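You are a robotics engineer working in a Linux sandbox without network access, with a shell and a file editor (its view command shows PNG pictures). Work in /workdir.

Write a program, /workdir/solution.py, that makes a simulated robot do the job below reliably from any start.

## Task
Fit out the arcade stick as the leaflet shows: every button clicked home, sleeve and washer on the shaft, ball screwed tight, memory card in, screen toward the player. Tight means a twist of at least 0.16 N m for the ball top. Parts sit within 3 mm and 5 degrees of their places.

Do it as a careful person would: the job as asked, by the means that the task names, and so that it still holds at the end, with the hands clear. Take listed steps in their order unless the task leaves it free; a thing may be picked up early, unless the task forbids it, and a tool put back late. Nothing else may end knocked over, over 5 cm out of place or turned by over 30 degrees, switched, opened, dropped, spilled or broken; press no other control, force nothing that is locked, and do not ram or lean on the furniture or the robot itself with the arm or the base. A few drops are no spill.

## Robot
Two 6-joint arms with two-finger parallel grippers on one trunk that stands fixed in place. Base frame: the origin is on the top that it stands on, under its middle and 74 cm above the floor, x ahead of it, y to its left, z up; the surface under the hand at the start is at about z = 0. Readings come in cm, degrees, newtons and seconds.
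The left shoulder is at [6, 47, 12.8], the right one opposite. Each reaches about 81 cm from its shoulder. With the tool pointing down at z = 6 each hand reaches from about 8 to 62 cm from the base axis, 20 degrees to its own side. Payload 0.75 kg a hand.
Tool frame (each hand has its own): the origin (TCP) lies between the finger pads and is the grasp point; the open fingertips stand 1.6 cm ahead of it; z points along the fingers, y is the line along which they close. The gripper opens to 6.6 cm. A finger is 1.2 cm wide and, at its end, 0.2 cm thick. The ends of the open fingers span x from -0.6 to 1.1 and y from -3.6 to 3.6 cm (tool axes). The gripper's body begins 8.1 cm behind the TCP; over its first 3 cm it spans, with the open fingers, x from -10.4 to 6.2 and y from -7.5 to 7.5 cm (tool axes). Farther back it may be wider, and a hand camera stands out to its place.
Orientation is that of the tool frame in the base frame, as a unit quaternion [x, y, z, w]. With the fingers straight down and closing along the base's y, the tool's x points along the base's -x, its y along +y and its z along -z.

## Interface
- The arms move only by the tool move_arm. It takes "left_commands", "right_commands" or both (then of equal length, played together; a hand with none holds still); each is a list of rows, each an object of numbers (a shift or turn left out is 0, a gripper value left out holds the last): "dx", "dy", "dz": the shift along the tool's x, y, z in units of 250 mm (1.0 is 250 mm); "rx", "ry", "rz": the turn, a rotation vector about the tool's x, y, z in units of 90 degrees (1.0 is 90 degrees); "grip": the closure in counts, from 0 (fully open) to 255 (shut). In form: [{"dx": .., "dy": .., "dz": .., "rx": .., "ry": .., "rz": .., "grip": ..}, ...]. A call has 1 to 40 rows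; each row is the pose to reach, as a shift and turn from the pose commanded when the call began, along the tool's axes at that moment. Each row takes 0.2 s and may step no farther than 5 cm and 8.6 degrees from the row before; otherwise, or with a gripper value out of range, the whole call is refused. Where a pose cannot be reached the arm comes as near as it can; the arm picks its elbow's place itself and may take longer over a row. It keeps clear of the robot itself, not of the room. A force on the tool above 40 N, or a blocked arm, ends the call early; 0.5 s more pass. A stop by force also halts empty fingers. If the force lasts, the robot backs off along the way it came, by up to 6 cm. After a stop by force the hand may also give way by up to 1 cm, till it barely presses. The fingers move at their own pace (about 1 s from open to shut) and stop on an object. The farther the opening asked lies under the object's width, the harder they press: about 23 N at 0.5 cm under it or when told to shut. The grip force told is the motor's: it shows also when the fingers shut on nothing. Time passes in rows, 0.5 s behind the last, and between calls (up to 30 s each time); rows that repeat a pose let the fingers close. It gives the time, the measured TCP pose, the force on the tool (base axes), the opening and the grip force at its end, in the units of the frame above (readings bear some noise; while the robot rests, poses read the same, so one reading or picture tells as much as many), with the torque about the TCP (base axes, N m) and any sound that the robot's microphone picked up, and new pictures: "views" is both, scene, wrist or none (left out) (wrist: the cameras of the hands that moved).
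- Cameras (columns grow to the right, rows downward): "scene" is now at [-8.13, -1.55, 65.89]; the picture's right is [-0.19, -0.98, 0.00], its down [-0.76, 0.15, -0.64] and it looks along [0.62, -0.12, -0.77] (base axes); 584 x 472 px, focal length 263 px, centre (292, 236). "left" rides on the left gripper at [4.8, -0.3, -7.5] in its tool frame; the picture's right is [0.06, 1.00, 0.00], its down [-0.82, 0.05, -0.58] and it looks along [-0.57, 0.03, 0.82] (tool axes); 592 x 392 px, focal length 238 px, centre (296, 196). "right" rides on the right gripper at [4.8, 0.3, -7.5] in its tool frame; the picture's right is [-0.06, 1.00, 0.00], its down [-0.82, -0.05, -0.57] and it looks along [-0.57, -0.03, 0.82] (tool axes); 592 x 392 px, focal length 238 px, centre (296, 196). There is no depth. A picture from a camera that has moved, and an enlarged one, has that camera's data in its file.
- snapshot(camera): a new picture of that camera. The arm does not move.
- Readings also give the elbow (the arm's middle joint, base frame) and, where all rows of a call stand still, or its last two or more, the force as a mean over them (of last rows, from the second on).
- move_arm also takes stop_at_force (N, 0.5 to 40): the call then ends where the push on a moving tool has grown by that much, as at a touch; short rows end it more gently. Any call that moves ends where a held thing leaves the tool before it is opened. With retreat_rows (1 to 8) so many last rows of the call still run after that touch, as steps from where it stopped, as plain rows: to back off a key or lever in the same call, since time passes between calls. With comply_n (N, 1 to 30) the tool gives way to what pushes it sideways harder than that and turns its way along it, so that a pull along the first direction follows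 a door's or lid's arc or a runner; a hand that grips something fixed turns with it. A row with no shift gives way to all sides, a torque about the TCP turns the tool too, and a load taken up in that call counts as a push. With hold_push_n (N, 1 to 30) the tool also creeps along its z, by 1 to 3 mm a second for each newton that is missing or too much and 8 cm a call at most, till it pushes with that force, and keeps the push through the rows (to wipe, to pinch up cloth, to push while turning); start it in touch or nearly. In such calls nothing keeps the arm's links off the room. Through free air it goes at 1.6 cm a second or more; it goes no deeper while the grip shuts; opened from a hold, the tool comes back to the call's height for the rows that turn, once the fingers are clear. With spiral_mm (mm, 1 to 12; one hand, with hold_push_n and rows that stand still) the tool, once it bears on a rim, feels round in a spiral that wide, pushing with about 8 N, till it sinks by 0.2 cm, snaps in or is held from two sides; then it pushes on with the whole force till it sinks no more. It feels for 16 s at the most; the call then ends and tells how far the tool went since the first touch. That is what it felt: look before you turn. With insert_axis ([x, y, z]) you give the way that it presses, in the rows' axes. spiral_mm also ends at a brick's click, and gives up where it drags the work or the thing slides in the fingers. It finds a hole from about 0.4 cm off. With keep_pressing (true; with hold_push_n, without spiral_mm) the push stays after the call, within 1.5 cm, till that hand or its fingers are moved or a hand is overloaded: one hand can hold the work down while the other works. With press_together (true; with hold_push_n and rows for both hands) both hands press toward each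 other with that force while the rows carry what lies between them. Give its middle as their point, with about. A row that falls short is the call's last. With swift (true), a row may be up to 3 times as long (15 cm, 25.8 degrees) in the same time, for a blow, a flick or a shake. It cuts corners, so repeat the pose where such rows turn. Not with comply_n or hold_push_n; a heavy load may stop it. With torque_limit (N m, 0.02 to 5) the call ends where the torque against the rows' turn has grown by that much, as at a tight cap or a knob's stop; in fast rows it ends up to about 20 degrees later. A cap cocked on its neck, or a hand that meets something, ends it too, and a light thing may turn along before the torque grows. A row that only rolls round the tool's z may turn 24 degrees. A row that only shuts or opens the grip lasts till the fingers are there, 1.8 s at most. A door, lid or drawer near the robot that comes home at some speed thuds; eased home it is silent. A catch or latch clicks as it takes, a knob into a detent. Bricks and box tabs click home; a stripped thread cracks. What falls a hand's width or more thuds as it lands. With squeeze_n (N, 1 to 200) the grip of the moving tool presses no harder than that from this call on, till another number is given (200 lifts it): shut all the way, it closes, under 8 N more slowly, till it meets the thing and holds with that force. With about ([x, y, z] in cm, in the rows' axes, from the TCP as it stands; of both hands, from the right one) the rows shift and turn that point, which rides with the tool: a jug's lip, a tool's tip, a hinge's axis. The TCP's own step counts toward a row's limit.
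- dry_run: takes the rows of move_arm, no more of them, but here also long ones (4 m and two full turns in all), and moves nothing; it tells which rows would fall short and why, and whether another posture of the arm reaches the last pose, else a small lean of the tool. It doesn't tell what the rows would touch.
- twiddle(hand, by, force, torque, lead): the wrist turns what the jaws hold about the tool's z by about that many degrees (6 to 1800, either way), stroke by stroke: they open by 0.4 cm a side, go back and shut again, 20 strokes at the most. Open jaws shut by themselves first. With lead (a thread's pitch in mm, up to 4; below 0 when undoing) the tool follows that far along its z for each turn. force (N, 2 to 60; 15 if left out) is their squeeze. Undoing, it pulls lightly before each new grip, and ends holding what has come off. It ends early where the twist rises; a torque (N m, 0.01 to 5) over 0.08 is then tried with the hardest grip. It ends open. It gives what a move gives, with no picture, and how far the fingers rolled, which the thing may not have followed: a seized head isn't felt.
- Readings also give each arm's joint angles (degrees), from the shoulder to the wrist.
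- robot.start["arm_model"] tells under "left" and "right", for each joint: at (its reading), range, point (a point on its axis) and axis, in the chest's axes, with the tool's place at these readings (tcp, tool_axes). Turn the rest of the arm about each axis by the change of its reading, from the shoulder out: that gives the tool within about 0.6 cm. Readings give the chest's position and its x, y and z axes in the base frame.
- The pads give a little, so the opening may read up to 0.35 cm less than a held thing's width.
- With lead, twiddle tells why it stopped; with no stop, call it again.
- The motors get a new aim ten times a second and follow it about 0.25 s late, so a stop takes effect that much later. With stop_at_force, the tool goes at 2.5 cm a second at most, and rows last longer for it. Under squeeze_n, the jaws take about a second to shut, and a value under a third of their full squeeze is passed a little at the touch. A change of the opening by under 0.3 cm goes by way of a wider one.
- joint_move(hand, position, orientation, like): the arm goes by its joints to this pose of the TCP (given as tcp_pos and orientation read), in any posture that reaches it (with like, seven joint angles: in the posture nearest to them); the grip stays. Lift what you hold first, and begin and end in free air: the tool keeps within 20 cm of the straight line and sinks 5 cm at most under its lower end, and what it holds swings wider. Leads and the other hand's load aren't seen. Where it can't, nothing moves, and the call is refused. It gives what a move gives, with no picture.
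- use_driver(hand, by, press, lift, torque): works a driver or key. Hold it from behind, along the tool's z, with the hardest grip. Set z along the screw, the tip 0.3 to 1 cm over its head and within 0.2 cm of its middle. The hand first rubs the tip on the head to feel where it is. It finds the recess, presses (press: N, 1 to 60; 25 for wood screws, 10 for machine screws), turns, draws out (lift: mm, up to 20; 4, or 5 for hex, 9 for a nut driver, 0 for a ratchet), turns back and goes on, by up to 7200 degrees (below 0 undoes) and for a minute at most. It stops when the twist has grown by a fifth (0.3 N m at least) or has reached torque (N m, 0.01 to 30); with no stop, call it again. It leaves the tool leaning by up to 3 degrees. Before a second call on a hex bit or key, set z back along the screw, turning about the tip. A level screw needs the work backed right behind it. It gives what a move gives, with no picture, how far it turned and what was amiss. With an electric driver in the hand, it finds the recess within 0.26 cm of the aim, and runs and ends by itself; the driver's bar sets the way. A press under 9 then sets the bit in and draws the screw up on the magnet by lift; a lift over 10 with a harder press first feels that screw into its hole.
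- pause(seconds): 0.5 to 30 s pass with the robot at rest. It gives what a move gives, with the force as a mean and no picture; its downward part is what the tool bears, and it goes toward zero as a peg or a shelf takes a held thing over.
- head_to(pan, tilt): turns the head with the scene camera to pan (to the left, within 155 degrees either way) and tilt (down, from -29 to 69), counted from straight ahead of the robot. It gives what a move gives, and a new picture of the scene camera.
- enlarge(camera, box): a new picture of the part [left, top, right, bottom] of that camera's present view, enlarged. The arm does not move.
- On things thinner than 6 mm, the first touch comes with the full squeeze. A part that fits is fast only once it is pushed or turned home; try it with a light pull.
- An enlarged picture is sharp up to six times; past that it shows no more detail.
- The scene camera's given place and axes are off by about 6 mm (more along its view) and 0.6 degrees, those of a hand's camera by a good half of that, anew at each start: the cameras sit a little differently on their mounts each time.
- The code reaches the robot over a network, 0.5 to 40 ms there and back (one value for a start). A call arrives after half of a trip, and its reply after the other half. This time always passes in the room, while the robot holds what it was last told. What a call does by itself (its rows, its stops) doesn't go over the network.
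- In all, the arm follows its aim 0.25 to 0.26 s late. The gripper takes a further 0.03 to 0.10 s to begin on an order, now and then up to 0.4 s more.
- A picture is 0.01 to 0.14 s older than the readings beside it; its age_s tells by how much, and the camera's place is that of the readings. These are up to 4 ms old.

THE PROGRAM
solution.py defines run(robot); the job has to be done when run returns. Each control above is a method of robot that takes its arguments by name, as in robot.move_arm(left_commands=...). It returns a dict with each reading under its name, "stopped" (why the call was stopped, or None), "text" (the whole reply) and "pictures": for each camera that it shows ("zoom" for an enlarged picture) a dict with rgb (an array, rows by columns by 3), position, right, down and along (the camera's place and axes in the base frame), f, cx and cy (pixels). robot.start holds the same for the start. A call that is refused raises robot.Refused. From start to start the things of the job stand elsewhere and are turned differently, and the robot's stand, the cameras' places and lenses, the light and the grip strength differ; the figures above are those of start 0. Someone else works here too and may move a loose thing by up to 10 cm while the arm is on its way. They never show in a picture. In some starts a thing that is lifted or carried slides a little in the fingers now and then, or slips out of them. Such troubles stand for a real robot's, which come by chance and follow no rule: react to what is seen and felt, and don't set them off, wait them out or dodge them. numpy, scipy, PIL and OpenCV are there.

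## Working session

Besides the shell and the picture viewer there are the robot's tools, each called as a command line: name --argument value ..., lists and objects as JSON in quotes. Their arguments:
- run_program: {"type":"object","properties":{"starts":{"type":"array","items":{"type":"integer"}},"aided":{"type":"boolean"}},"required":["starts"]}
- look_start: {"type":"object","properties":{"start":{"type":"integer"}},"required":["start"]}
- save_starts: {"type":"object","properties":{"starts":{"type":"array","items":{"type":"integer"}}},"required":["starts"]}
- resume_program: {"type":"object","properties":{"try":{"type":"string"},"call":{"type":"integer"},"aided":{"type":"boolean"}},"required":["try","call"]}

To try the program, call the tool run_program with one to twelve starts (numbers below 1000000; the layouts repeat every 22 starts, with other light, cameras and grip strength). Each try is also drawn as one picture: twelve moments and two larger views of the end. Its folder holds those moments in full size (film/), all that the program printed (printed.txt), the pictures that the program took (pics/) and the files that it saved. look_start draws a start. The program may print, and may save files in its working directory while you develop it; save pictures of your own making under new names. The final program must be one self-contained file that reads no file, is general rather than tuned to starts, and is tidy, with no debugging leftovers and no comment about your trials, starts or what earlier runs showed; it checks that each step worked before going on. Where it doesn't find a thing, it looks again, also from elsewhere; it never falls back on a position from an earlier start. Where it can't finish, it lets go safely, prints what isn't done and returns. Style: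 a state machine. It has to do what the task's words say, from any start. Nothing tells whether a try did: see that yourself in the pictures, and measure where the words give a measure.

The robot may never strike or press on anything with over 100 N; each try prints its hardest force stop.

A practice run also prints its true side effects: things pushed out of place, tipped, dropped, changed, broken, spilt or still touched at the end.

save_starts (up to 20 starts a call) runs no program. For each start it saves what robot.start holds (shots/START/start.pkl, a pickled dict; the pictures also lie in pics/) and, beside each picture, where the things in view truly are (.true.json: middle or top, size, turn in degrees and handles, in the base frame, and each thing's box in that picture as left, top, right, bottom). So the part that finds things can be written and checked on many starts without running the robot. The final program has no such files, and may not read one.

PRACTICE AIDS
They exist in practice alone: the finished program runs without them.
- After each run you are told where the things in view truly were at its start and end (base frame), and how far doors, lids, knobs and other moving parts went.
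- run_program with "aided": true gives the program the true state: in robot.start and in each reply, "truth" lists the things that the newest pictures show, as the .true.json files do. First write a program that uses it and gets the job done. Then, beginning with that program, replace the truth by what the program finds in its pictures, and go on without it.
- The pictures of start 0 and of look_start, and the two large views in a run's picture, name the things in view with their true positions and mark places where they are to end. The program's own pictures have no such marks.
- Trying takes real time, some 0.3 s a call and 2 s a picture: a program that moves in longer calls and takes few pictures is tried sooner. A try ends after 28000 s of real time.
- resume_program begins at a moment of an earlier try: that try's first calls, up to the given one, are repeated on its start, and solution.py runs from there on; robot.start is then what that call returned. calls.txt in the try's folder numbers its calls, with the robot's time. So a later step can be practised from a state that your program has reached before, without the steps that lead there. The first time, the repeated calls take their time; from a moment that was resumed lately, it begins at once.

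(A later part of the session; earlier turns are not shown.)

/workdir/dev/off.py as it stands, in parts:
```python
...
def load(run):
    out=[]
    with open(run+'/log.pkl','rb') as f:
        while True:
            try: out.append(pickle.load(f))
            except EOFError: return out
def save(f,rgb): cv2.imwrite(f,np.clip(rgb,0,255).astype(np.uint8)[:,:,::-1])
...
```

run_program --starts '[176,155,156,157,158,159,160,183,162,185,164]'

```text
start 176: the program ran to its end; ended at 881 s after 626 calls; force stops 0; side effects: none; picture: runs/061_start176/film.png
truly, at the start (base frame, cm): arcade stick case middle [26.4, -18.9, 4.5], turned 179.0 degrees; shaft sleeve middle [36.0, 13.1, 1.3], turned -81.0 degrees; dust washer middle [25.0, -3.0, 1.9], turned -89.0 degrees; memory card middle [33.3, 17.3, 3.3], turned 4.0 degrees; large red button middle [43.9, -41.3, 1.5], turned -6.0 degrees; large yellow button middle [48.3, -21.7, 1.5], turned 59.0 degrees; large green button middle [36.5, -37.3, 1.5], turned -29.0 degrees; large blue button middle [41.8, -3.7, 1.5], turned 20.0 degrees; large white button middle [47.4, -31.8, 1.5], turned -69.0 degrees; large purple button middle [16.5, -38.0, 1.5], turned -53.0 degrees; small orange button middle [37.5, 1.7, 1.5], turned 71.0 degrees; small pink button middle [47.1, -8.2, 1.5], turned -80.0 degrees; ball top middle [47.7, -1.9, 1.6], turned 18.0 degrees; peg holder middle [25.0, -3.0, 1.2], turned -89.0 degrees; memory module middle [25.0, -62.5, 2.4], turned 0.0 degrees; processor fan middle [40.0, -63.5, 0.8], turned -90.0 degrees
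truly, at the end (base frame, cm): arcade stick case middle [26.4, -18.9, 4.5], turned 180.0 degrees; shaft sleeve middle [35.2, -17.7, 6.6], turned -97.0 degrees; dust washer middle [35.2, -17.7, 5.4], turned -60.0 degrees; memory card middle [28.5, -25.1, 5.0], turned 180.0 degrees; large red button middle [25.6, -14.3, 4.6], turned 18.0 degrees; large yellow button middle [21.8, -15.5, 4.6], turned 2.0 degrees; large green button middle [18.0, -15.5, 4.6], turned 9.0 degrees; large blue button middle [24.9, -18.3, 4.6], turned 11.0 degrees; large white button middle [21.1, -19.5, 4.6], turned -87.0 degrees; large purple button middle [17.3, -19.5, 4.6], turned -18.0 degrees; small orange button middle [19.5, -25.0, 4.6], turned 70.0 degrees; small pink button middle [15.7, -25.0, 4.6], turned -36.0 degrees; ball top middle [35.2, -17.8, 9.7], turned 78.0 degrees; new fan middle [28.3, 35.5, 2.8], turned -90.0 degrees; fan holder middle [28.3, 35.5, 0.9], turned -90.0 degrees; memory module middle [25.0, -62.5, 2.4], turned 0.0 degrees
The arcade stick is fitted out.

start 155: the program ran to its end; ended at 773 s after 568 calls; force stops 0; side effects: none; picture: runs/061_start155/film.png
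truly, at the start (base frame, cm): arcade stick case middle [29.2, -13.5, 4.5], turned -89.0 degrees; shaft sleeve middle [22.8, 15.9, 1.3], turned -179.0 degrees; dust washer middle [25.4, 4.8, 1.9], turned -90.0 degrees; memory card middle [43.6, -5.8, 3.3], turned 135.0 degrees; large red button middle [44.8, -15.6, 1.5], turned -73.0 degrees; large yellow button middle [15.3, -30.3, 1.5], turned 115.0 degrees; large green button middle [35.8, -46.3, 1.5], turned 92.0 degrees; large blue button middle [16.2, -2.1, 1.5], turned -87.0 degrees; large white button middle [42.2, -27.9, 1.5], turned -176.0 degrees; large purple button middle [16.3, -16.6, 1.5], turned 75.0 degrees; small orange button middle [39.5, -34.1, 1.5], turned 125.0 degrees; small pink button middle [2.0, -33.5, 1.5], turned 80.0 degrees; ball top middle [42.8, 0.7, 1.6], turned -175.0 degrees; peg holder middle [25.4, 4.8, 1.2], turned -90.0 degrees; leaflet middle [59.2, -14.0, 13.3], turned -90.0 degrees; memory module middle [20.0, -62.5, 2.4], turned 0.0 degrees
truly, at the end (base frame, cm): arcade stick case middle [29.2, -13.6, 4.5], turned -89.0 degrees; shaft sleeve middle [27.8, -4.7, 6.6], turned 177.0 degrees; dust washer middle [27.8, -4.8, 5.4], turned -148.0 degrees; memory card middle [35.3, -11.2, 5.0], turned -89.0 degrees; large red button middle [24.6, -14.5, 4.6], turned -77.0 degrees; large yellow button middle [26.0, -18.2, 4.6], turned 98.0 degrees; large green button middle [26.1, -22.0, 4.6], turned 142.0 degrees; large blue button middle [28.6, -15.1, 4.6], turned -31.0 degrees; large white button middle [30.0, -18.8, 4.6], turned -111.0 degrees; large purple button middle [30.1, -22.6, 4.6], turned 103.0 degrees; small orange button middle [35.5, -20.2, 4.6], turned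 148.0 degrees; small pink button middle [35.6, -24.0, 4.6], turned 14.0 degrees; ball top middle [27.8, -4.8, 9.7], turned -65.0 degrees; new fan middle [23.3, 35.5, 2.8], turned -90.0 degrees; red scrap tray middle [36.3, 34.0, 1.3], turned -90.0 degrees; fan holder middle [23.3, 35.5, 0.9], turned -90.0 degrees
The arcade stick is fitted out.

start 156: the program ran to its end; ended at 712 s after 537 calls; force stops 0; side effects: none; picture: runs/061_start156/film.png
truly, at the start (base frame, cm): arcade stick case middle [35.5, -19.1, 4.5], turned -94.0 degrees; shaft sleeve middle [33.1, 12.3, 1.3], turned -136.0 degrees; dust washer middle [33.2, 0.6, 1.9], turned -84.0 degrees; memory card middle [46.1, 1.8, 3.3], turned -125.0 degrees; large red button middle [20.1, -49.0, 1.5], turned 37.0 degrees; large yellow button middle [55.7, -43.7, 1.5], turned 157.0 degrees; large green button middle [48.8, -22.4, 1.5], turned 3.0 degrees; large blue button middle [12.7, -18.2, 1.5], turned 138.0 degrees; large white button middle [31.8, -55.5, 1.5], turned -152.0 degrees; large purple button middle [38.9, -41.8, 1.5], turned 137.0 degrees; small orange button middle [37.6, -51.1, 1.5], turned 172.0 degrees; small pink button middle [21.9, -37.4, 1.5], turned 24.0 degrees; ball top middle [20.5, -1.2, 1.6], turned -109.0 degrees; peg holder middle [33.2, 0.6, 1.2], turned -84.0 degrees; new fan middle [28.3, 30.5, 2.8], turned -90.0 degrees; fan holder middle [28.3, 30.5, 0.9], turned -90.0 degrees
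truly, at the end (base frame, cm): arcade stick case middle [35.4, -19.2, 4.5], turned -94.0 degrees; shaft sleeve middle [34.8, -10.3, 6.6], turned 174.0 degrees; dust washer middle [34.8, -10.3, 5.4], turned -125.0 degrees; memory card middle [41.8, -17.4, 5.0], turned -94.0 degrees; large red button middle [30.8, -19.7, 4.6], turned 75.0 degrees; large yellow button middle [31.8, -23.5, 4.6], turned -145.0 degrees; large green button middle [31.6, -27.3, 4.6], turned -106.0 degrees; large blue button middle [34.7, -20.6, 4.6], turned 116.0 degrees; large white button middle [35.8, -24.5, 4.6], turned -1.0 degrees; large purple button middle [35.5, -28.3, 4.6], turned 171.0 degrees; small orange button middle [41.2, -26.4, 4.6], turned -149.0 degrees; small pink button middle [40.9, -30.2, 4.6], turned 30.0 degrees; ball top middle [34.8, -10.3, 9.7], turned -8.0 degrees; new fan middle [28.3, 30.5, 2.8], turned -90.0 degrees; fan holder middle [28.3, 30.5, 0.9], turned -90.0 degrees; red scrap tray middle [41.3, 29.0, 1.3], turned -90.0 degrees
The arcade stick is fitted out.

start 157: the program ran to its end; ended at 724 s after 540 calls; force stops 0; side effects: none; picture: runs/061_start157/film.png
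truly, at the start (base frame, cm): arcade stick case middle [27.4, -16.9, 4.5], turned -93.0 degrees; shaft sleeve middle [31.9, 3.3, 1.3], turned -131.0 degrees; dust washer middle [15.2, 7.1, 1.9], turned -93.0 degrees; memory card middle [43.2, 16.2, 3.3], turned -34.0 degrees; large red button middle [50.7, -38.3, 1.5], turned 165.0 degrees; large yellow button middle [42.5, -22.8, 1.5], turned 5.0 degrees; large green button middle [20.3, -42.3, 1.5], turned 80.0 degrees; large blue button middle [26.5, -35.3, 1.5], turned 112.0 degrees; large white button middle [43.2, -47.9, 1.5], turned 18.0 degrees; large purple button middle [34.4, -40.8, 1.5], turned 163.0 degrees; small orange button middle [11.2, -17.5, 1.5], turned 4.0 degrees; small pink button middle [40.9, -33.1, 1.5], turned -64.0 degrees; ball top middle [42.2, 4.4, 1.6], turned 15.0 degrees; leaflet middle [59.1, 53.0, 13.3], turned -90.0 degrees; red scrap tray middle [36.3, 34.0, 1.3], turned -90.0 degrees; new fan middle [23.3, 35.5, 2.8], turned -90.0 degrees
truly, at the end (base frame, cm): arcade stick case middle [22.6, -13.4, 4.5], turned -92.0 degrees; shaft sleeve middle [21.7, -4.5, 6.6], turned -112.0 degrees; dust washer middle [21.7, -4.5, 5.4], turned -108.0 degrees; memory card middle [28.9, -11.5, 5.0], turned -93.0 degrees; large red button middle [17.9, -14.0, 4.6], turned 126.0 degrees; large yellow button middle [19.1, -17.8, 4.6], turned -10.0 degrees; large green button middle [18.9, -21.6, 4.6], turned 113.0 degrees; large blue button middle [21.9, -14.8, 4.6], turned 160.0 degrees; large white button middle [23.0, -18.7, 4.6], turned 71.0 degrees; large purple button middle [22.9, -22.5, 4.6], turned -151.0 degrees; small orange button middle [28.5, -20.4, 4.6], turned 54.0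 degrees; small pink button middle [28.3, -24.2, 4.6], turned -69.0 degrees; ball top middle [21.7, -4.5, 9.7], turned 85.0 degrees; new fan middle [23.3, 35.5, 2.8], turned -90.0 degrees; fan holder middle [23.3, 35.5, 0.9], turned -90.0 degrees; red scrap tray middle [36.3, 34.0, 1.3], turned -90.0 degrees
The arcade stick is fitted out.

start 158: the program ran to its end; ended at 793 s after 576 calls; force stops 0; side effects: none; picture: runs/061_start158/film.png
truly, at the start (base frame, cm): arcade stick case middle [31.2, -12.3, 4.5], turned -87.0 degrees; dust washer middle [30.4, 11.0, 1.9], turned -84.0 degrees; memory card middle [48.9, -16.0, 3.3], turned 4.0 degrees; large red button middle [25.3, -30.2, 1.5], turned 169.0 degrees; large yellow button middle [13.5, -32.1, 1.5], turned -110.0 degrees; large green button middle [37.4, -48.4, 1.5], turned -56.0 degrees; large blue button middle [15.2, -14.3, 1.5], turned -97.0 degrees; large white button middle [48.4, -44.9, 1.5], turned 138.0 degrees; large purple button middle [45.0, -23.0, 1.5], turned 116.0 degrees; small orange button middle [32.3, -42.2, 1.5], turned 53.0 degrees; small pink button middle [42.8, -31.8, 1.5], turned 72.0 degrees; ball top middle [51.5, 12.8, 1.6], turned -164.0 degrees; red scrap tray middle [41.3, 34.0, 1.3], turned -90.0 degrees; new fan middle [28.3, 35.5, 2.8], turned -90.0 degrees; fan holder middle [28.3, 35.5, 0.9], turned -90.0 degrees; leaflet middle [64.2, 53.0, 13.3], turned -90.0 degrees
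truly, at the end (base frame, cm): arcade stick case middle [31.1, -12.3, 4.5], turned -87.0 degrees; shaft sleeve middle [29.4, -3.6, 6.6], turned 34.0 degrees; dust washer middle [29.3, -3.7, 5.4], turned -143.0 degrees; memory card middle [37.2, -9.7, 5.0], turned -87.0 degrees; large red button middle [26.6, -13.4, 4.6], turned 178.0 degrees; large yellow button middle [28.1, -17.1, 4.6], turned -143.0 degrees; large green button middle [28.4, -20.9, 4.6], turned -8.0 degrees; large blue button middle [30.6, -13.8, 4.6], turned -98.0 degrees; large white button middle [32.2, -17.5, 4.6], turned -172.0 degrees; large purple button middle [32.4, -21.3, 4.6], turned 131.0 degrees; small orange button middle [37.7, -18.7, 4.6], turned 104.0 degrees; small pink button middle [38.0, -22.5, 4.6], turned 92.0 degrees; ball top middle [29.4, -3.6, 9.7], turned -116.0 degrees; new fan middle [28.3, 35.5, 2.8], turned -90.0 degrees; fan holder middle [28.3, 35.5, 0.9], turned -90.0 degrees; memory module middle [25.0, -62.6, 2.4], turned 0.0 degrees
The arcade stick is fitted out.

start 159: the program ran to its end; ended at 771 s after 574 calls; force stops 0; side effects: none; picture: runs/061_start159/film.png
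truly, at the start (base frame, cm): arcade stick case middle [27.8, -13.4, 4.5], turned -89.0 degrees; shaft sleeve middle [8.6, -18.0, 1.3], turned -26.0 degrees; dust washer middle [23.4, 10.6, 1.9], turned -94.0 degrees; memory card middle [38.1, 9.7, 3.3], turned -110.0 degrees; large red button middle [13.1, -30.5, 1.5], turned 118.0 degrees; large yellow button middle [29.9, -32.2, 1.5], turned -99.0 degrees; large green button middle [25.8, -46.8, 1.5], turned -51.0 degrees; large blue button middle [53.7, -43.9, 1.5], turned -171.0 degrees; large white button middle [40.0, -36.1, 1.5], turned 150.0 degrees; large purple button middle [13.5, -10.9, 1.5], turned 54.0 degrees; small orange button middle [25.0, -38.8, 1.5], turned 1.0 degrees; small pink button middle [40.8, -17.1, 1.5], turned -130.0 degrees; ball top middle [11.2, 2.7, 1.6], turned -14.0 degrees; leaflet middle [59.1, 53.0, 13.3], turned -90.0 degrees; red scrap tray middle [36.3, 34.0, 1.3], turned -90.0 degrees; processor fan middle [35.0, -63.5, 0.8], turned -90.0 degrees
truly, at the end (base frame, cm): arcade stick case middle [27.8, -13.4, 4.5], turned -89.0 degrees; shaft sleeve middle [26.3, -4.6, 6.6], turned -99.0 degrees; dust washer middle [26.4, -4.6, 5.4], turned -149.0 degrees; memory card middle [33.9, -11.0, 5.0], turned -89.0 degrees; large red button middle [23.2, -14.3, 4.6], turned 114.0 degrees; large yellow button middle [24.6, -18.0, 4.6], turned -113.0 degrees; large green button middle [24.7, -21.8, 4.6], turned -10.0 degrees; large blue button middle [27.2, -14.9, 4.6], turned -130.0 degrees; large white button middle [28.6, -18.6, 4.6], turned 176.0 degrees; large purple button middle [28.7, -22.4, 4.6], turned 11.0 degrees; small orange button middle [34.1, -20.0,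 4.6], turned 19.0 degrees; small pink button middle [34.2, -23.8, 4.6], turned -99.0 degrees; ball top middle [26.4, -4.6, 9.7], turned 107.0 degrees; new fan middle [23.3, 35.5, 2.8], turned -90.0 degrees; fan holder middle [23.3, 35.5, 0.9], turned -90.0 degrees; red scrap tray middle [36.3, 34.0, 1.3], turned -90.0 degrees
The arcade stick is fitted out.

start 160: the program ran to its end; ended at 799 s after 589 calls; force stops 0; side effects: none; picture: runs/061_start160/film.png
truly, at the start (base frame, cm): arcade stick case middle [31.9, -17.3, 4.5], turned -89.0 degrees; shaft sleeve middle [19.3, -18.5, 1.3], turned -38.0 degrees; dust washer middle [39.8, 1.6, 1.9], turned -86.0 degrees; memory card middle [44.9, -24.5, 3.3], turned 83.0 degrees; large red button middle [40.6, -39.2, 1.5], turned 123.0 degrees; large yellow button middle [46.3, -36.2, 1.5], turned -175.0 degrees; large green button middle [13.7, -25.6, 1.5], turned -137.0 degrees; large blue button middle [18.5, -48.3, 1.5], turned -72.0 degrees; large white button middle [42.8, -50.6, 1.5], turned 8.0 degrees; large purple button middle [52.1, -42.4, 1.5], turned 37.0 degrees; small orange button middle [22.9, -35.3, 1.5], turned -94.0 degrees; small pink button middle [34.3, -44.2, 1.5], turned -144.0 degrees; ball top middle [27.4, 10.1, 1.6], turned -127.0 degrees; leaflet middle [64.2, 48.0, 13.3], turned -90.0 degrees; new fan middle [28.3, 30.5, 2.8], turned -90.0 degrees; red scrap tray middle [41.3, 29.0, 1.3], turned -90.0 degrees
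truly, at the end (base frame, cm): arcade stick case middle [31.9, -17.3, 4.5], turned -89.0 degrees; shaft sleeve middle [30.7, -8.5, 6.6], turned -24.0 degrees; dust washer middle [30.7, -8.4, 5.4], turned -124.0 degrees; memory card middle [38.1, -15.0, 5.0], turned -89.0 degrees; large red button middle [27.3, -18.1, 4.6], turned 168.0 degrees; large yellow button middle [28.7, -21.9, 4.6], turned -168.0 degrees; large green button middle [28.7, -25.7, 4.6], turned 169.0 degrees; large blue button middle [31.4, -18.8, 4.6], turned -8.0 degrees; large white button middle [32.7, -22.6, 4.6], turned 71.0 degrees; large purple button middle [32.7, -26.4, 4.6], turned 5.0 degrees; small orange button middle [38.2, -24.0, 4.6], turned -99.0 degrees; small pink button middle [38.3, -27.8, 4.6], turned -100.0 degrees; ball top middle [30.6, -8.5, 9.7], turned -21.0 degrees; new fan middle [28.3, 30.5, 2.8], turned -90.0 degrees; fan holder middle [28.3, 30.5, 0.9], turned -90.0 degrees; memory module middle [25.0, -67.6, 2.4], turned 0.0 degrees
The arcade stick is fitted out.

start 183: the program ran to its end; ended at 736 s after 533 calls; force stops 0; side effects: none; picture: runs/061_start183/film.png
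truly, at the start (base frame, cm): arcade stick case middle [27.9, -13.2, 4.5], turned -91.0 degrees; shaft sleeve middle [37.6, 7.7, 1.3], turned 62.0 degrees; dust washer middle [22.1, 10.2, 1.9], turned -95.0 degrees; memory card middle [5.6, -8.4, 3.3], turned -109.0 degrees; large red button middle [18.3, -37.8, 1.5], turned 8.0 degrees; large yellow button middle [30.6, -31.8, 1.5], turned 65.0 degrees; large green button middle [44.0, -32.6, 1.5], turned -87.0 degrees; large blue button middle [42.3, -26.1, 1.5], turned -7.0 degrees; large white button middle [44.2, -18.2, 1.5], turned 87.0 degrees; large purple button middle [38.3, -34.6, 1.5], turned -1.0 degrees; small orange button middle [44.3, -13.1, 1.5], turned 111.0 degrees; small pink button middle [27.7, -43.5, 1.5], turned 45.0 degrees; ball top middle [36.9, 13.8, 1.6], turned 12.0 degrees; peg holder middle [22.1, 10.2, 1.2], turned -95.0 degrees; leaflet middle [58.7, -11.0, 13.3], turned -92.0 degrees; memory module middle [20.0, -62.6, 2.4], turned 0.0 degrees
truly, at the end (base frame, cm): arcade stick case middle [27.9, -13.1, 4.5], turned -91.0 degrees; shaft sleeve middle [26.8, -4.3, 6.6], turned -20.0 degrees; dust washer middle [26.8, -4.3, 5.4], turned -22.0 degrees; memory card middle [34.1, -11.0, 5.0], turned -91.0 degrees; large red button middle [23.3, -13.9, 4.6], turned 9.0 degrees; large yellow button middle [24.5, -17.7, 4.6], turned 46.0 degrees; large green button middle [24.4, -21.5, 4.6], turned -102.0 degrees; large blue button middle [27.3, -14.6, 4.6], turned 17.0 degrees; large white button middle [28.5, -18.5, 4.6], turned 93.0 degrees; large purple button middle [28.4, -22.3, 4.6], turned 34.0 degrees; small orange button middle [34.0, -20.1, 4.6], turned 100.0 degrees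; small pink button middle [33.9, -23.9, 4.6], turned 78.0 degrees; ball top middle [26.9, -4.3, 9.7], turned 34.0 degrees; new fan middle [23.3, 35.5, 2.8], turned -90.0 degrees; red scrap tray middle [36.3, 34.0, 1.3], turned -90.0 degrees; fan holder middle [23.3, 35.5, 0.9], turned -90.0 degrees
The arcade stick is fitted out.

start 162: the program ran to its end; ended at 790 s after 577 calls; force stops 0; side effects: none; picture: runs/061_start162/film.png
truly, at the start (base frame, cm): arcade stick case middle [32.6, -14.6, 4.5], turned -83.0 degrees; shaft sleeve middle [47.3, 0.7, 1.3], turned 3.0 degrees; dust washer middle [34.1, 9.0, 1.9], turned -98.0 degrees; memory card middle [41.0, 21.3, 3.3], turned -116.0 degrees; large red button middle [31.9, -49.2, 1.5], turned 55.0 degrees; large yellow button middle [35.8, -36.4, 1.5], turned 127.0 degrees; large green button middle [47.9, -16.7, 1.5], turned 122.0 degrees; large blue button middle [15.6, -29.5, 1.5], turned -109.0 degrees; large white button middle [47.2, -48.1, 1.5], turned 105.0 degrees; large purple button middle [17.4, -17.3, 1.5], turned -133.0 degrees; small orange button middle [28.5, -41.8, 1.5], turned 179.0 degrees; small pink button middle [47.8, -33.0, 1.5], turned 152.0 degrees; ball top middle [49.4, -9.2, 1.6], turned -90.0 degrees; peg holder middle [34.1, 9.0, 1.2], turned -98.0 degrees; new fan middle [28.3, 35.5, 2.8], turned -90.0 degrees; fan holder middle [28.3, 35.5, 0.9], turned -90.0 degrees
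truly, at the end (base frame, cm): arcade stick case middle [32.2, -14.9, 4.5], turned -81.0 degrees; shaft sleeve middle [29.6, -6.4, 6.6], turned -17.0 degrees; dust washer middle [29.5, -6.4, 5.4], turned -140.0 degrees; memory card middle [38.0, -11.8, 5.0], turned -81.0 degrees; large red button middle [27.8, -16.4, 4.6], turned 124.0 degrees; large yellow button middle [29.6, -20.0, 4.6], turned 159.0 degrees; large green button middle [30.2, -23.7, 4.6], turned 112.0 degrees; large blue button middle [31.8, -16.5, 4.6], turned -86.0 degrees; large white button middle [33.7, -20.0, 4.6], turned 170.0 degrees; large purple button middle [34.3, -23.8, 4.6], turned -170.0 degrees; small orange button middle [39.4, -20.7, 4.6], turned -152.0 degrees; small pink button middle [40.0, -24.4, 4.6], turned 174.0 degrees; ball top middle [29.6, -6.4, 9.7], turned -64.0 degrees; new fan middle [28.3, 35.5, 2.8], turned -90.0 degrees; fan holder middle [28.3, 35.5, 0.9], turned -90.0 degrees; memory module middle [25.0, -62.5, 2.4], turned 0.0 degrees
The arcade stick is fitted out.

start 185: the program ran to its end; ended at 1075 s after 702 calls; force stops 0; side effects: none; picture: runs/061_start185/film.png
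truly, at the start (base frame, cm): arcade stick case middle [29.1, -15.8, 4.5], turned -93.0 degrees; shaft sleeve middle [9.1, 7.5, 0.7], turned 73.0 degrees; dust washer middle [18.9, 5.4, 1.9], turned -85.0 degrees; memory card middle [17.2, 14.2, 3.3], turned 179.0 degrees; large red button middle [13.7, -10.7, 1.5], turned 45.0 degrees; large yellow button middle [41.4, -34.8, 1.5], turned -36.0 degrees; large green button middle [13.8, -35.9, 1.5], turned -69.0 degrees; large blue button middle [45.2, -24.4, 1.5], turned -9.0 degrees; large white button middle [10.5, -23.8, 1.5], turned -60.0 degrees; large purple button middle [43.6, -14.4, 1.5], turned -148.0 degrees; small orange button middle [27.6, -46.8, 1.5], turned 7.0 degrees; small pink button middle [39.1, 4.7, 1.5], turned 2.0 degrees; ball top middle [25.3, 0.1, 1.7], turned -17.0 degrees; peg holder middle [18.9, 5.4, 1.2], turned -85.0 degrees; leaflet middle [59.8, -15.9, 13.3], turned -89.0 degrees; processor fan middle [35.0, -63.5, 0.8], turned -90.0 degrees
truly, at the end (base frame, cm): arcade stick case middle [29.0, -15.8, 4.5], turned -92.0 degrees; shaft sleeve middle [28.2, -7.0, 6.6], turned -18.0 degrees; dust washer middle [28.1, -7.0, 5.4], turned -152.0 degrees; memory card middle [35.3, -13.9, 5.0], turned -92.0 degrees; large red button middle [24.4, -16.4, 4.6], turned 39.0 degrees; large yellow button middle [25.5, -20.3, 4.6], turned -35.0 degrees; large green button middle [25.3, -24.1, 4.6], turned -77.0 degrees; large blue button middle [28.3, -17.3, 4.6], turned -2.0 degrees; large white button middle [29.5, -21.2, 4.6], turned -102.0 degrees; large purple button middle [29.3, -25.0, 4.6], turned -158.0 degrees; small orange button middle [34.9, -22.9, 4.6], turned 55.0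 degrees; small pink button middle [34.7, -26.7, 4.6], turned -2.0 degrees; ball top middle [28.2, -7.0, 9.7], turned -173.0 degrees; new fan middle [23.3, 35.5, 2.8], turned -90.0 degrees; fan holder middle [23.3, 35.5, 0.9], turned -90.0 degrees; red scrap tray middle [36.3, 34.0, 1.3], turned -90.0 degrees
The arcade stick is fitted out.

start 164: the program ran to its end; ended at 747 s after 548 calls; force stops 0; side effects: none; picture: runs/061_start164/film.png
truly, at the start (base frame, cm): arcade stick case middle [23.6, -13.4, 4.5], turned -102.0 degrees; shaft sleeve middle [46.5, 3.3, 1.3], turned -149.0 degrees; dust washer middle [25.1, 10.5, 1.9], turned -105.0 degrees; memory card middle [42.5, 4.3, 3.3], turned -82.0 degrees; large red button middle [27.0, -37.9, 1.5], turned 146.0 degrees; large yellow button middle [42.7, -33.8, 1.5], turned 24.0 degrees; large green button middle [17.0, -34.7, 1.5], turned 65.0 degrees; large blue button middle [41.6, -41.1, 1.5], turned 78.0 degrees; large white button middle [51.4, -33.2, 1.5], turned 156.0 degrees; large purple button middle [24.5, -46.4, 1.5], turned -12.0 degrees; small orange button middle [35.8, -34.8, 1.5], turned -118.0 degrees; small pink button middle [40.8, -24.6, 1.5], turned 166.0 degrees; ball top middle [42.3, -6.8, 1.6], turned -48.0 degrees; leaflet middle [59.1, 53.0, 13.3], turned -90.0 degrees; red scrap tray middle [36.3, 34.0, 1.3], turned -90.0 degrees; new fan middle [23.3, 35.5, 2.8], turned -90.0 degrees
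truly, at the end (base frame, cm): arcade stick case middle [23.5, -13.5, 4.5], turned -102.0 degrees; shaft sleeve middle [24.2, -4.7, 6.6], turned -172.0 degrees; dust washer middle [24.2, -4.7, 5.4], turned -99.0 degrees; memory card middle [30.1, -12.7, 5.0], turned -102.0 degrees; large red button middle [18.9, -13.3, 4.6], turned -136.0 degrees; large yellow button middle [19.3, -17.3, 4.6], turned 43.0 degrees; large green button middle [18.5, -21.0, 4.6], turned 123.0 degrees; large blue button middle [22.6, -14.8, 4.6], turned 132.0 degrees; large white button middle [23.1, -18.8, 4.6], turned -39.0 degrees; large purple button middle [22.3, -22.6, 4.6], turned 49.0 degrees; small orange button middle [28.2, -21.5, 4.6], turned -101.0 degrees; small pink button middle [27.4, -25.2, 4.6], turned 171.0 degrees; ball top middle [24.2, -4.7, 9.7], turned 75.0 degrees; new fan middle [23.3, 35.5, 2.8], turned -90.0 degrees; red scrap tray middle [36.3, 34.0, 1.3], turned -90.0 degrees; fan holder middle [23.3, 35.5, 0.9], turned -90.0 degrees
The arcade stick is fitted out.
```

View /workdir/runs/061_start157/film.png

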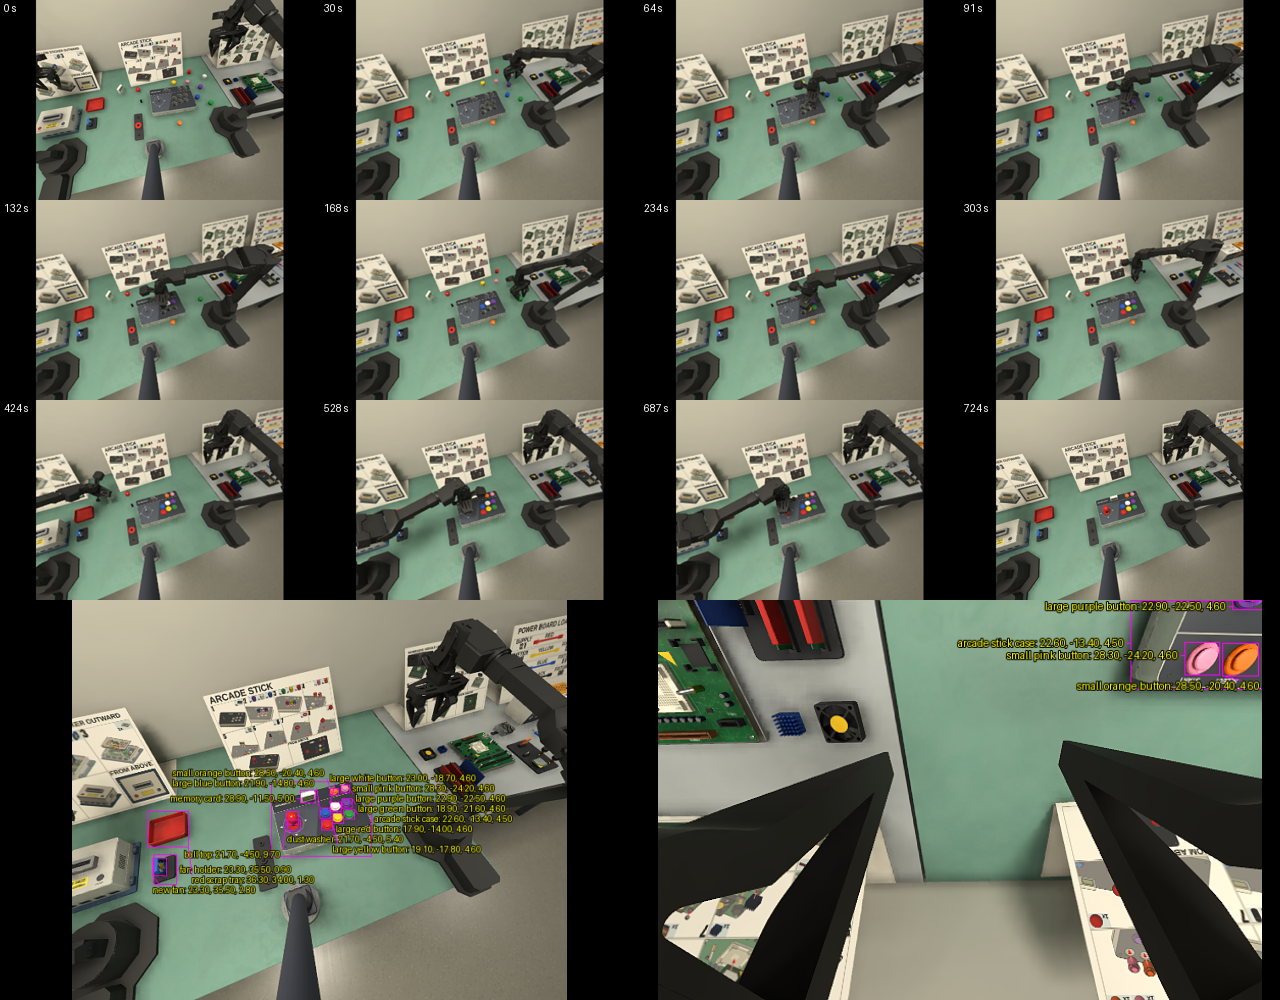

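View /workdir/runs/061_start185/film.png

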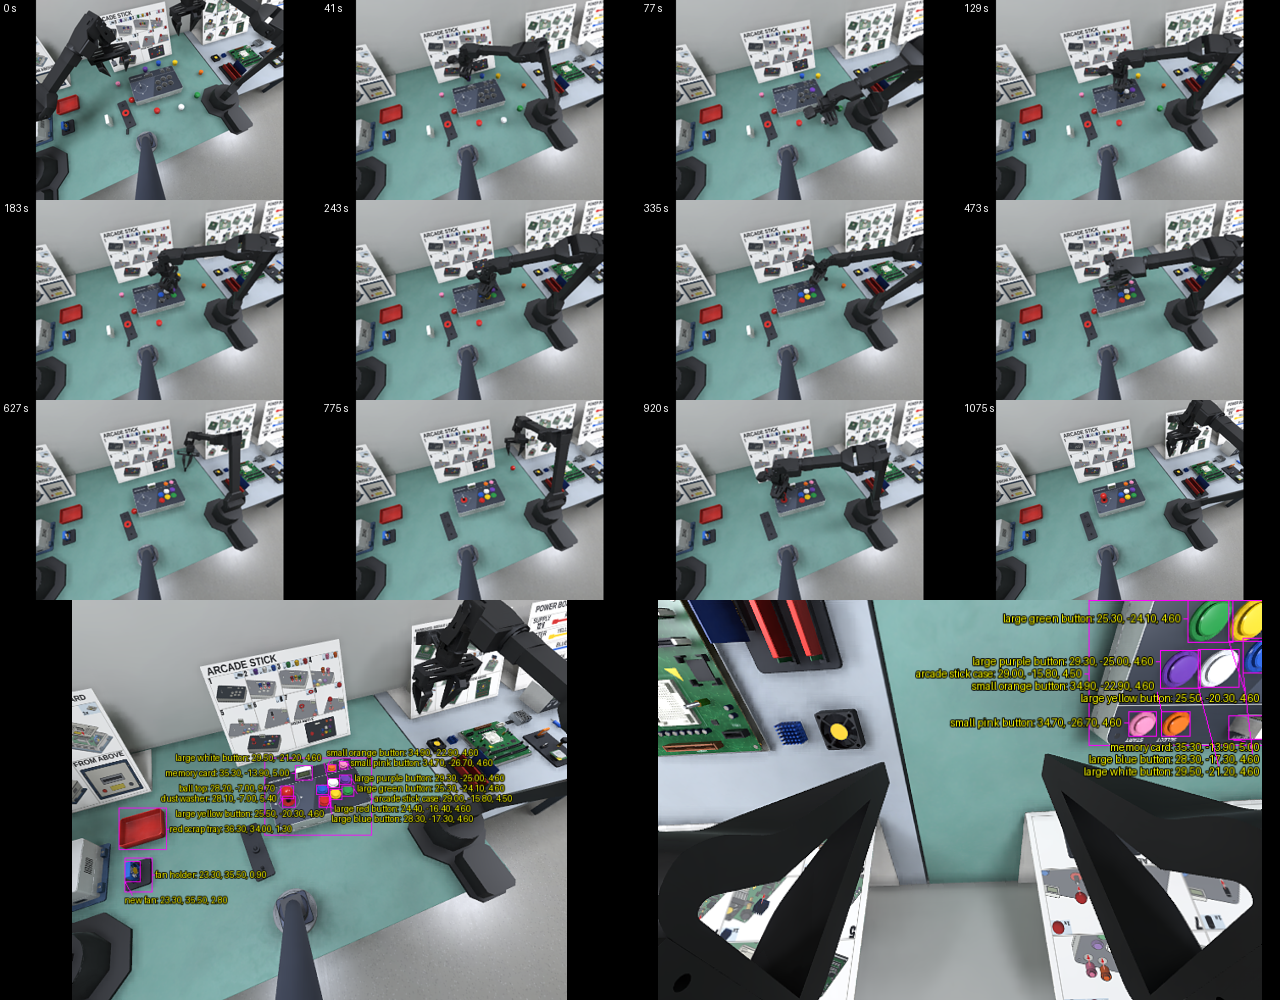

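```bash
cd /workdir/runs && ls 061_start157 061_start157/film && ls 061_start157/pics | head -40 && ls 061_start157/pics | grep scene | grep png | head -40 && head -40 061_start157/calls.txt | cut -c1-220; for d in 060_* 061_*; do echo "$d: $(cat $d/printed.txt | tr '\n' '|' | cut -c1-200)"; done
```

```text
061_start157:
calls.txt
film
film.png
pics
printed.txt
solution.py

061_start157/film:
00_0s.png
01_30s.png
02_64s.png
03_91s.png
04_132s.png
05_168s.png
06_234s.png
07_303s.png
08_424s.png
09_528s.png
10_687s.png
11_724s.png
000_left.json
000_left.png
000_right.json
000_right.png
000_scene.json
000_scene.png
003_scene.json
003_scene.png
004_zoom.json
004_zoom.png
005_zoom.json
005_zoom.png
006_zoom.json
006_zoom.png
007_zoom.json
007_zoom.png
010_right.json
010_right.png
012_right.json
012_right.png
015_right.json
015_right.png
018_right.json
018_right.png
020_right.json
020_right.png
027_right.json
027_right.png
029_right.json
029_right.png
032_right.json
032_right.png
033_zoom.json
033_zoom.png
040_right.json
040_right.png
045_right.json
045_right.png
054_right.json
054_right.png
000_scene.png
003_scene.png
1 1.1 s joint_move
2 2.2 s joint_move
3 3.3 s head_to
4 3.3 s enlarge
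5 3.4 s enlarge
6 3.4 s enlarge
7 3.4 s enlarge
8 15.3 s move_arm
9 15.3 s snapshot
10 18.9 s move_arm
11 18.9 s snapshot
12 22.5 s move_arm
13 22.5 s snapshot
14 30.0 s move_arm
15 30.1 s snapshot
16 34.0 s move_arm
17 34.0 s snapshot
18 36.3 s move_arm
19 38.6 s move_arm
20 39.6 s move_arm
21 41.5 s move_arm
22 41.5 s snapshot
23 45.1 s move_arm
24 45.1 s snapshot
25 47.1 s move_arm
26 47.1 s snapshot
27 47.4 s enlarge
28 48.3 s move_arm
29 49.0 s move_arm
30 51.3 s move_arm
31 52.6 s move_arm
32 54.0 s move_arm
33 54.0 s snapshot
34 55.2 s move_arm
35 57.4 s move_arm
36 58.5 s move_arm
37 58.6 s snapshot
38 60.4 s move_arm
39 62.5 s move_arm
40 63.3 s move_arm
060_start78: The arcade stick is fitted out.|
060_start79: The arcade stick is fitted out.|
060_start80: The arcade stick is fitted out.|
060_start81: The arcade stick is fitted out.|
060_start82: The arcade stick is fitted out.|
060_start83: The arcade stick is fitted out.|
060_start84: The arcade stick is fitted out.|
060_start85: The arcade stick is fitted out.|
060_start86: The arcade stick is fitted out.|
060_start87: The arcade stick is fitted out.|
060_start99: The arcade stick is fitted out.|
061_start155: The arcade stick is fitted out.|
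061_start156: The arcade stick is fitted out.|
061_start157: The arcade stick is fitted out.|
061_start158: The arcade stick is fitted out.|
061_start159: The arcade stick is fitted out.|
061_start160: The arcade stick is fitted out.|
061_start162: The arcade stick is fitted out.|
061_start164: The arcade stick is fitted out.|
061_start176: The arcade stick is fitted out.|
061_start183: The arcade stick is fitted out.|
061_start185: The arcade stick is fitted out.|
```

```bash
cd /workdir/runs/061_start157 && python3 -c "
from PIL import Image, ImageDraw
import json
names=['pics/003_scene','film/01_30s','film/02_64s','pics/010_right','pics/012_right','pics/015_right','pics/018_right','pics/020_right','pics/027_right']
W,H=500,400
out=Image.new('RGB',(W*3,H*3))
for i,n in enumerate(names):
    im=Image.open(n+'.png').convert('RGB')
    if 'right' not in n:
        w,h=im.size
        im=im.crop((int(w*.3),int(h*.28),int(w*.8),int(h*.78)))
    else:
        j=json.load(open(n+'.json')); print(n,j.get('position'))
    im=im.resize((W,H))
    ImageDraw.Draw(im).text((4,4),n,fill=(255,255,0))
    out.paste(im,((i%3)*W,(i//3)*H))
out.save('/tmp/case157.png')
"; grep -n "def relay\|def hand_over\|RELAY\|def pass_" /workdir/solution.py | head
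```

```text
pics/010_right [16.55, -16.61, 23.63]
pics/012_right [20.52, -24.73, 23.8]
pics/015_right [29.55, -25.92, 23.62]
pics/018_right [28.76, -41.07, 16.39]
pics/020_right [29.84, -41.35, 12.65]
pics/027_right [29.79, -41.51, 13.43]
```

View /tmp/case157.png

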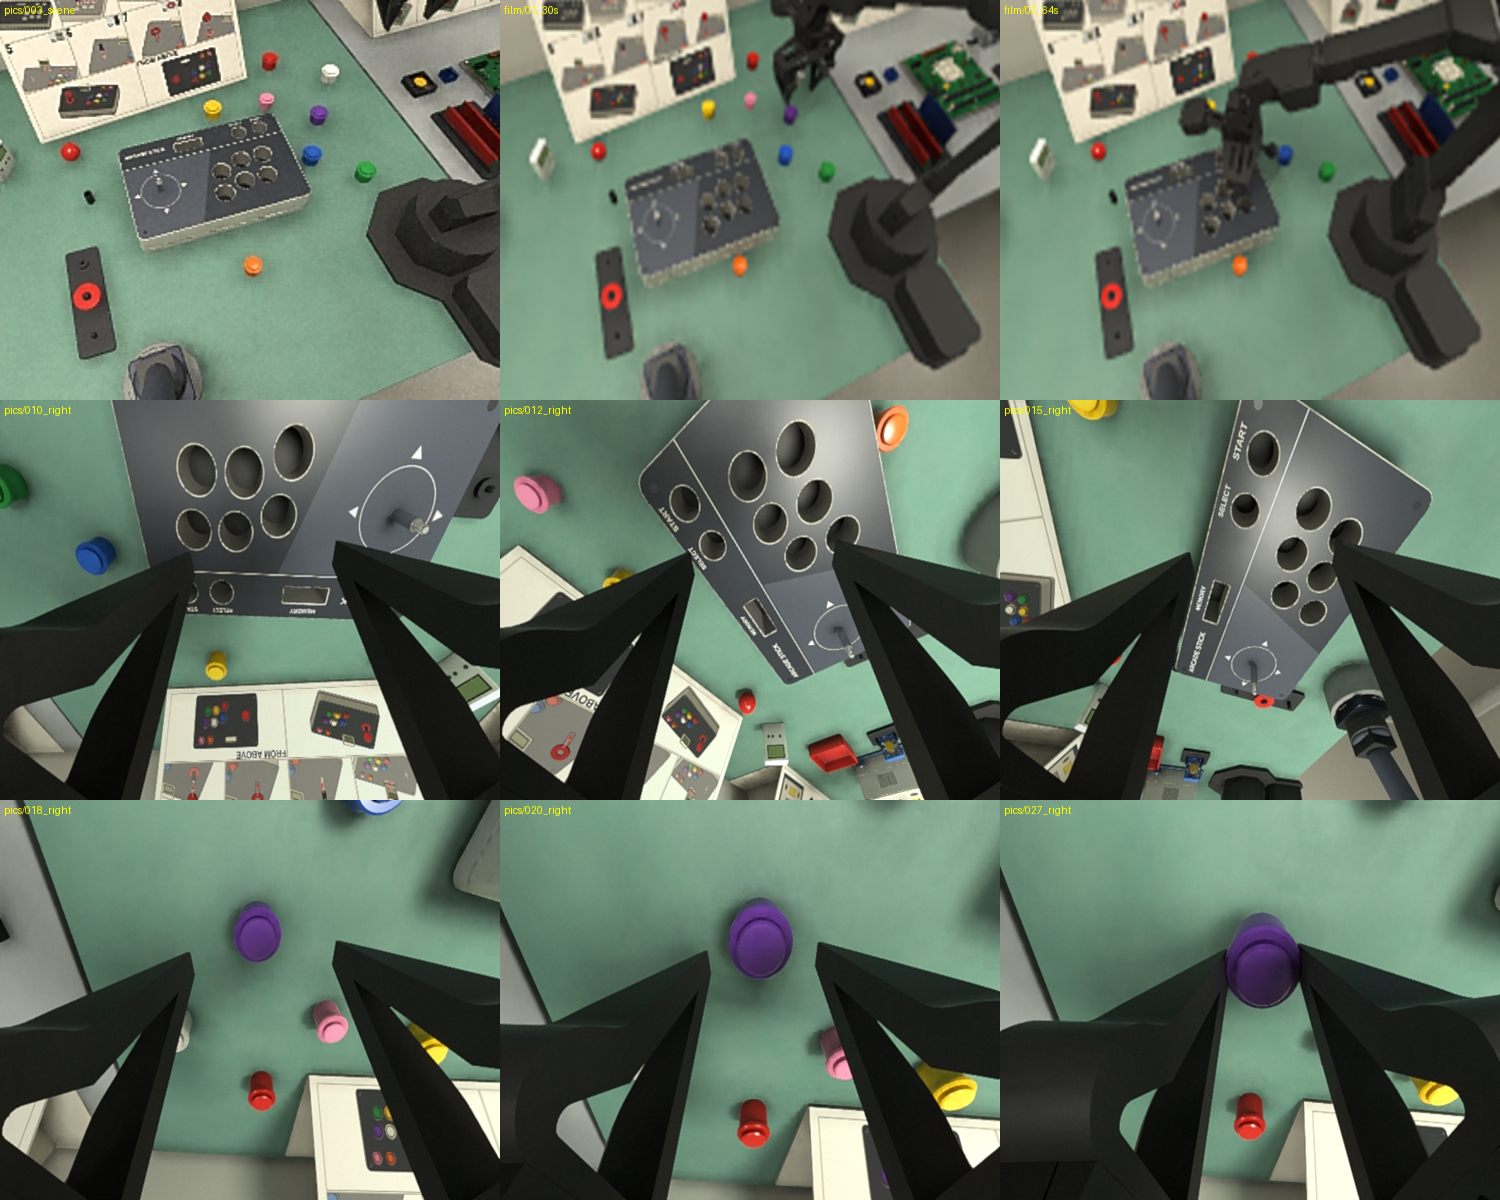

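```bash
cd /workdir && grep -n "    def \|^class " solution.py | sed -n '/class Job/,$p'; sed -n '/^class Step\|^class State/,/^class Job/p' solution.py | head -50; cd runs/061_start185 && awk '$2>700 && $2<900' calls.txt | awk '{printf "%s:%s:%s  ",$1,$2,$4}' | fold -w 200
```

```text
1472:class Job:
1475:    def __init__(self, robot):
1482:    def begin(self, part):
1495:    def run(self):
1514:    def prepare(self):
1519:    def survey(self):
1524:    def search(self):
1542:    def choose(self):
1569:    def calibrate(self):
1580:    def examine(self):
1616:    def grasp(self):
1644:    def put_down(self):
1665:    def carry(self):
1672:    def insert(self):
1704:    def press(self):
1730:    def thread(self):
1747:    def screw(self):
1761:    def tighten(self):
1775:    def check(self):
1810:    def recover(self):
1829:    def finish(self):
1840:    def price(self, plan):
1846:    def best(self, plans):
1849:    def onward(self, grasp, hold, spots, bound=np.inf):
1860:    def next_with_part(self):
1863:    def try_again(self):
1870:    def lose(self):
1879:    def find_case(self, then):
1885:    def screen_in_front(self):
1900:    def employ(self, arm):
1907:    def park(self):
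1913:    def travel(self, goal, opening=None):
1920:    def descend(self, goal, step):
1929:    def let_go(self, opening):
1934:    def regrip_ball(self, roll, squeeze):
1959:    def tool_at(self, height):
1964:    def foot_over_seat(self):
1968:    def holding(self):
1971:    def check_hold(self, view):
1980:    def look_at_work(self, close):
class State(Enum):
    PREPARE = auto()
    SURVEY = auto()
    SEARCH = auto()
    CHOOSE = auto()
    CALIBRATE = auto()
    EXAMINE = auto()
    GRASP = auto()
    PUT_DOWN = auto()
    CARRY = auto()
    INSERT = auto()
    PRESS = auto()
    THREAD = auto()
    SCREW = auto()
    TIGHTEN = auto()
    CHECK = auto()
    RECOVER = auto()
    FINISH = auto()
    DONE = auto()


# How often a state may come round for one part before the job is given up.
PATIENCE = {state: 20 for state in State} | {State.CHOOSE: 80, State.SEARCH: 40, State.INSERT: 30}


class Job:
457:700.1:move_arm  458:700.1:snapshot  459:700.6:enlarge  460:702.9:move_arm  461:703.6:move_arm  462:704.4:move_arm  463:705.1:move_arm  464:705.9:move_arm  465:708.2:move_arm  466:708.3:snapshot  4
67:708.8:enlarge  468:710.4:move_arm  469:712.0:move_arm  470:712.0:snapshot  471:713.4:move_arm  472:715.5:move_arm  473:716.5:move_arm  474:716.5:snapshot  475:719.8:move_arm  476:719.8:snapshot  47
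7:720.1:enlarge  478:728.5:move_arm  479:728.6:snapshot  480:731.1:move_arm  481:731.2:snapshot  482:732.9:move_arm  483:733.7:move_arm  484:734.4:move_arm  485:735.2:move_arm  486:737.5:move_arm  487
:738.5:move_arm  488:740.5:move_arm  489:740.6:snapshot  490:749.4:move_arm  491:749.5:snapshot  492:751.3:move_arm  493:752.7:move_arm  494:754.0:move_arm  495:755.4:move_arm  496:756.8:move_arm  497
:758.3:move_arm  498:759.3:move_arm  499:761.4:move_arm  500:765.5:move_arm  501:765.5:snapshot  502:765.8:enlarge  503:774.7:move_arm  504:774.7:snapshot  505:775.0:enlarge  506:800.0:move_arm  507:8
00.1:snapshot  508:802.6:move_arm  509:802.6:snapshot  510:804.4:move_arm  511:805.1:move_arm  512:805.9:move_arm  513:806.6:move_arm  514:807.4:move_arm  515:808.1:move_arm  516:810.5:move_arm  517:8
12.0:move_arm  518:813.9:move_arm  519:814.0:snapshot  520:823.6:move_arm  521:827.2:move_arm  522:827.2:snapshot  523:829.1:move_arm  524:830.5:move_arm  525:832.0:move_arm  526:833.4:move_arm  527:8
35.0:move_arm  528:836.0:move_arm  529:838.1:move_arm  530:844.9:move_arm  531:844.9:snapshot  532:845.2:enlarge  533:850.5:move_arm  534:850.6:snapshot  535:850.9:enlarge  536:856.4:move_arm  537:856
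.4:snapshot  538:856.7:enlarge  539:865.7:move_arm  540:866.4:move_arm  541:866.5:snapshot  542:866.8:enlarge  543:871.7:move_arm  544:871.7:snapshot  545:872.0:enlarge  546:877.7:move_arm  547:877.8:
snapshot  548:880.5:move_arm  549:880.5:snapshot  550:882.5:move_arm  551:883.2:move_arm  552:885.6:move_arm  553:886.5:move_arm  554:888.5:move_arm  555:888.5:snapshot  556:896.5:move_arm  557:896.6:
snapshot  558:898.5:move_arm  559:898.6:snapshot  560:899.0:enlarge  561:899.8:move_arm  
```

```bash
cd /workdir/runs/061_start185 && python3 -c "
from PIL import Image, ImageDraw
import json,glob
fs=sorted(glob.glob('pics/*_right.png')+glob.glob('pics/*_left.png'),key=lambda f:int(f.split('/')[1].split('_')[0]))
fs=fs[-35:]
W,H=270,180
out=Image.new('RGB',(W*6,H*6))
for i,n in enumerate(fs):
    im=Image.open(n).convert('RGB').resize((W,H))
    j=json.load(open(n[:-3]+'json'))
    ImageDraw.Draw(im).text((4,H-14),n[5:-4]+' '+str([round(v) for v in j['position']]),fill=(255,255,0))
    out.paste(im,((i%6)*W,(i//6)*H))
out.save('/tmp/ball185.png')
"
```

```text
(no output)
```

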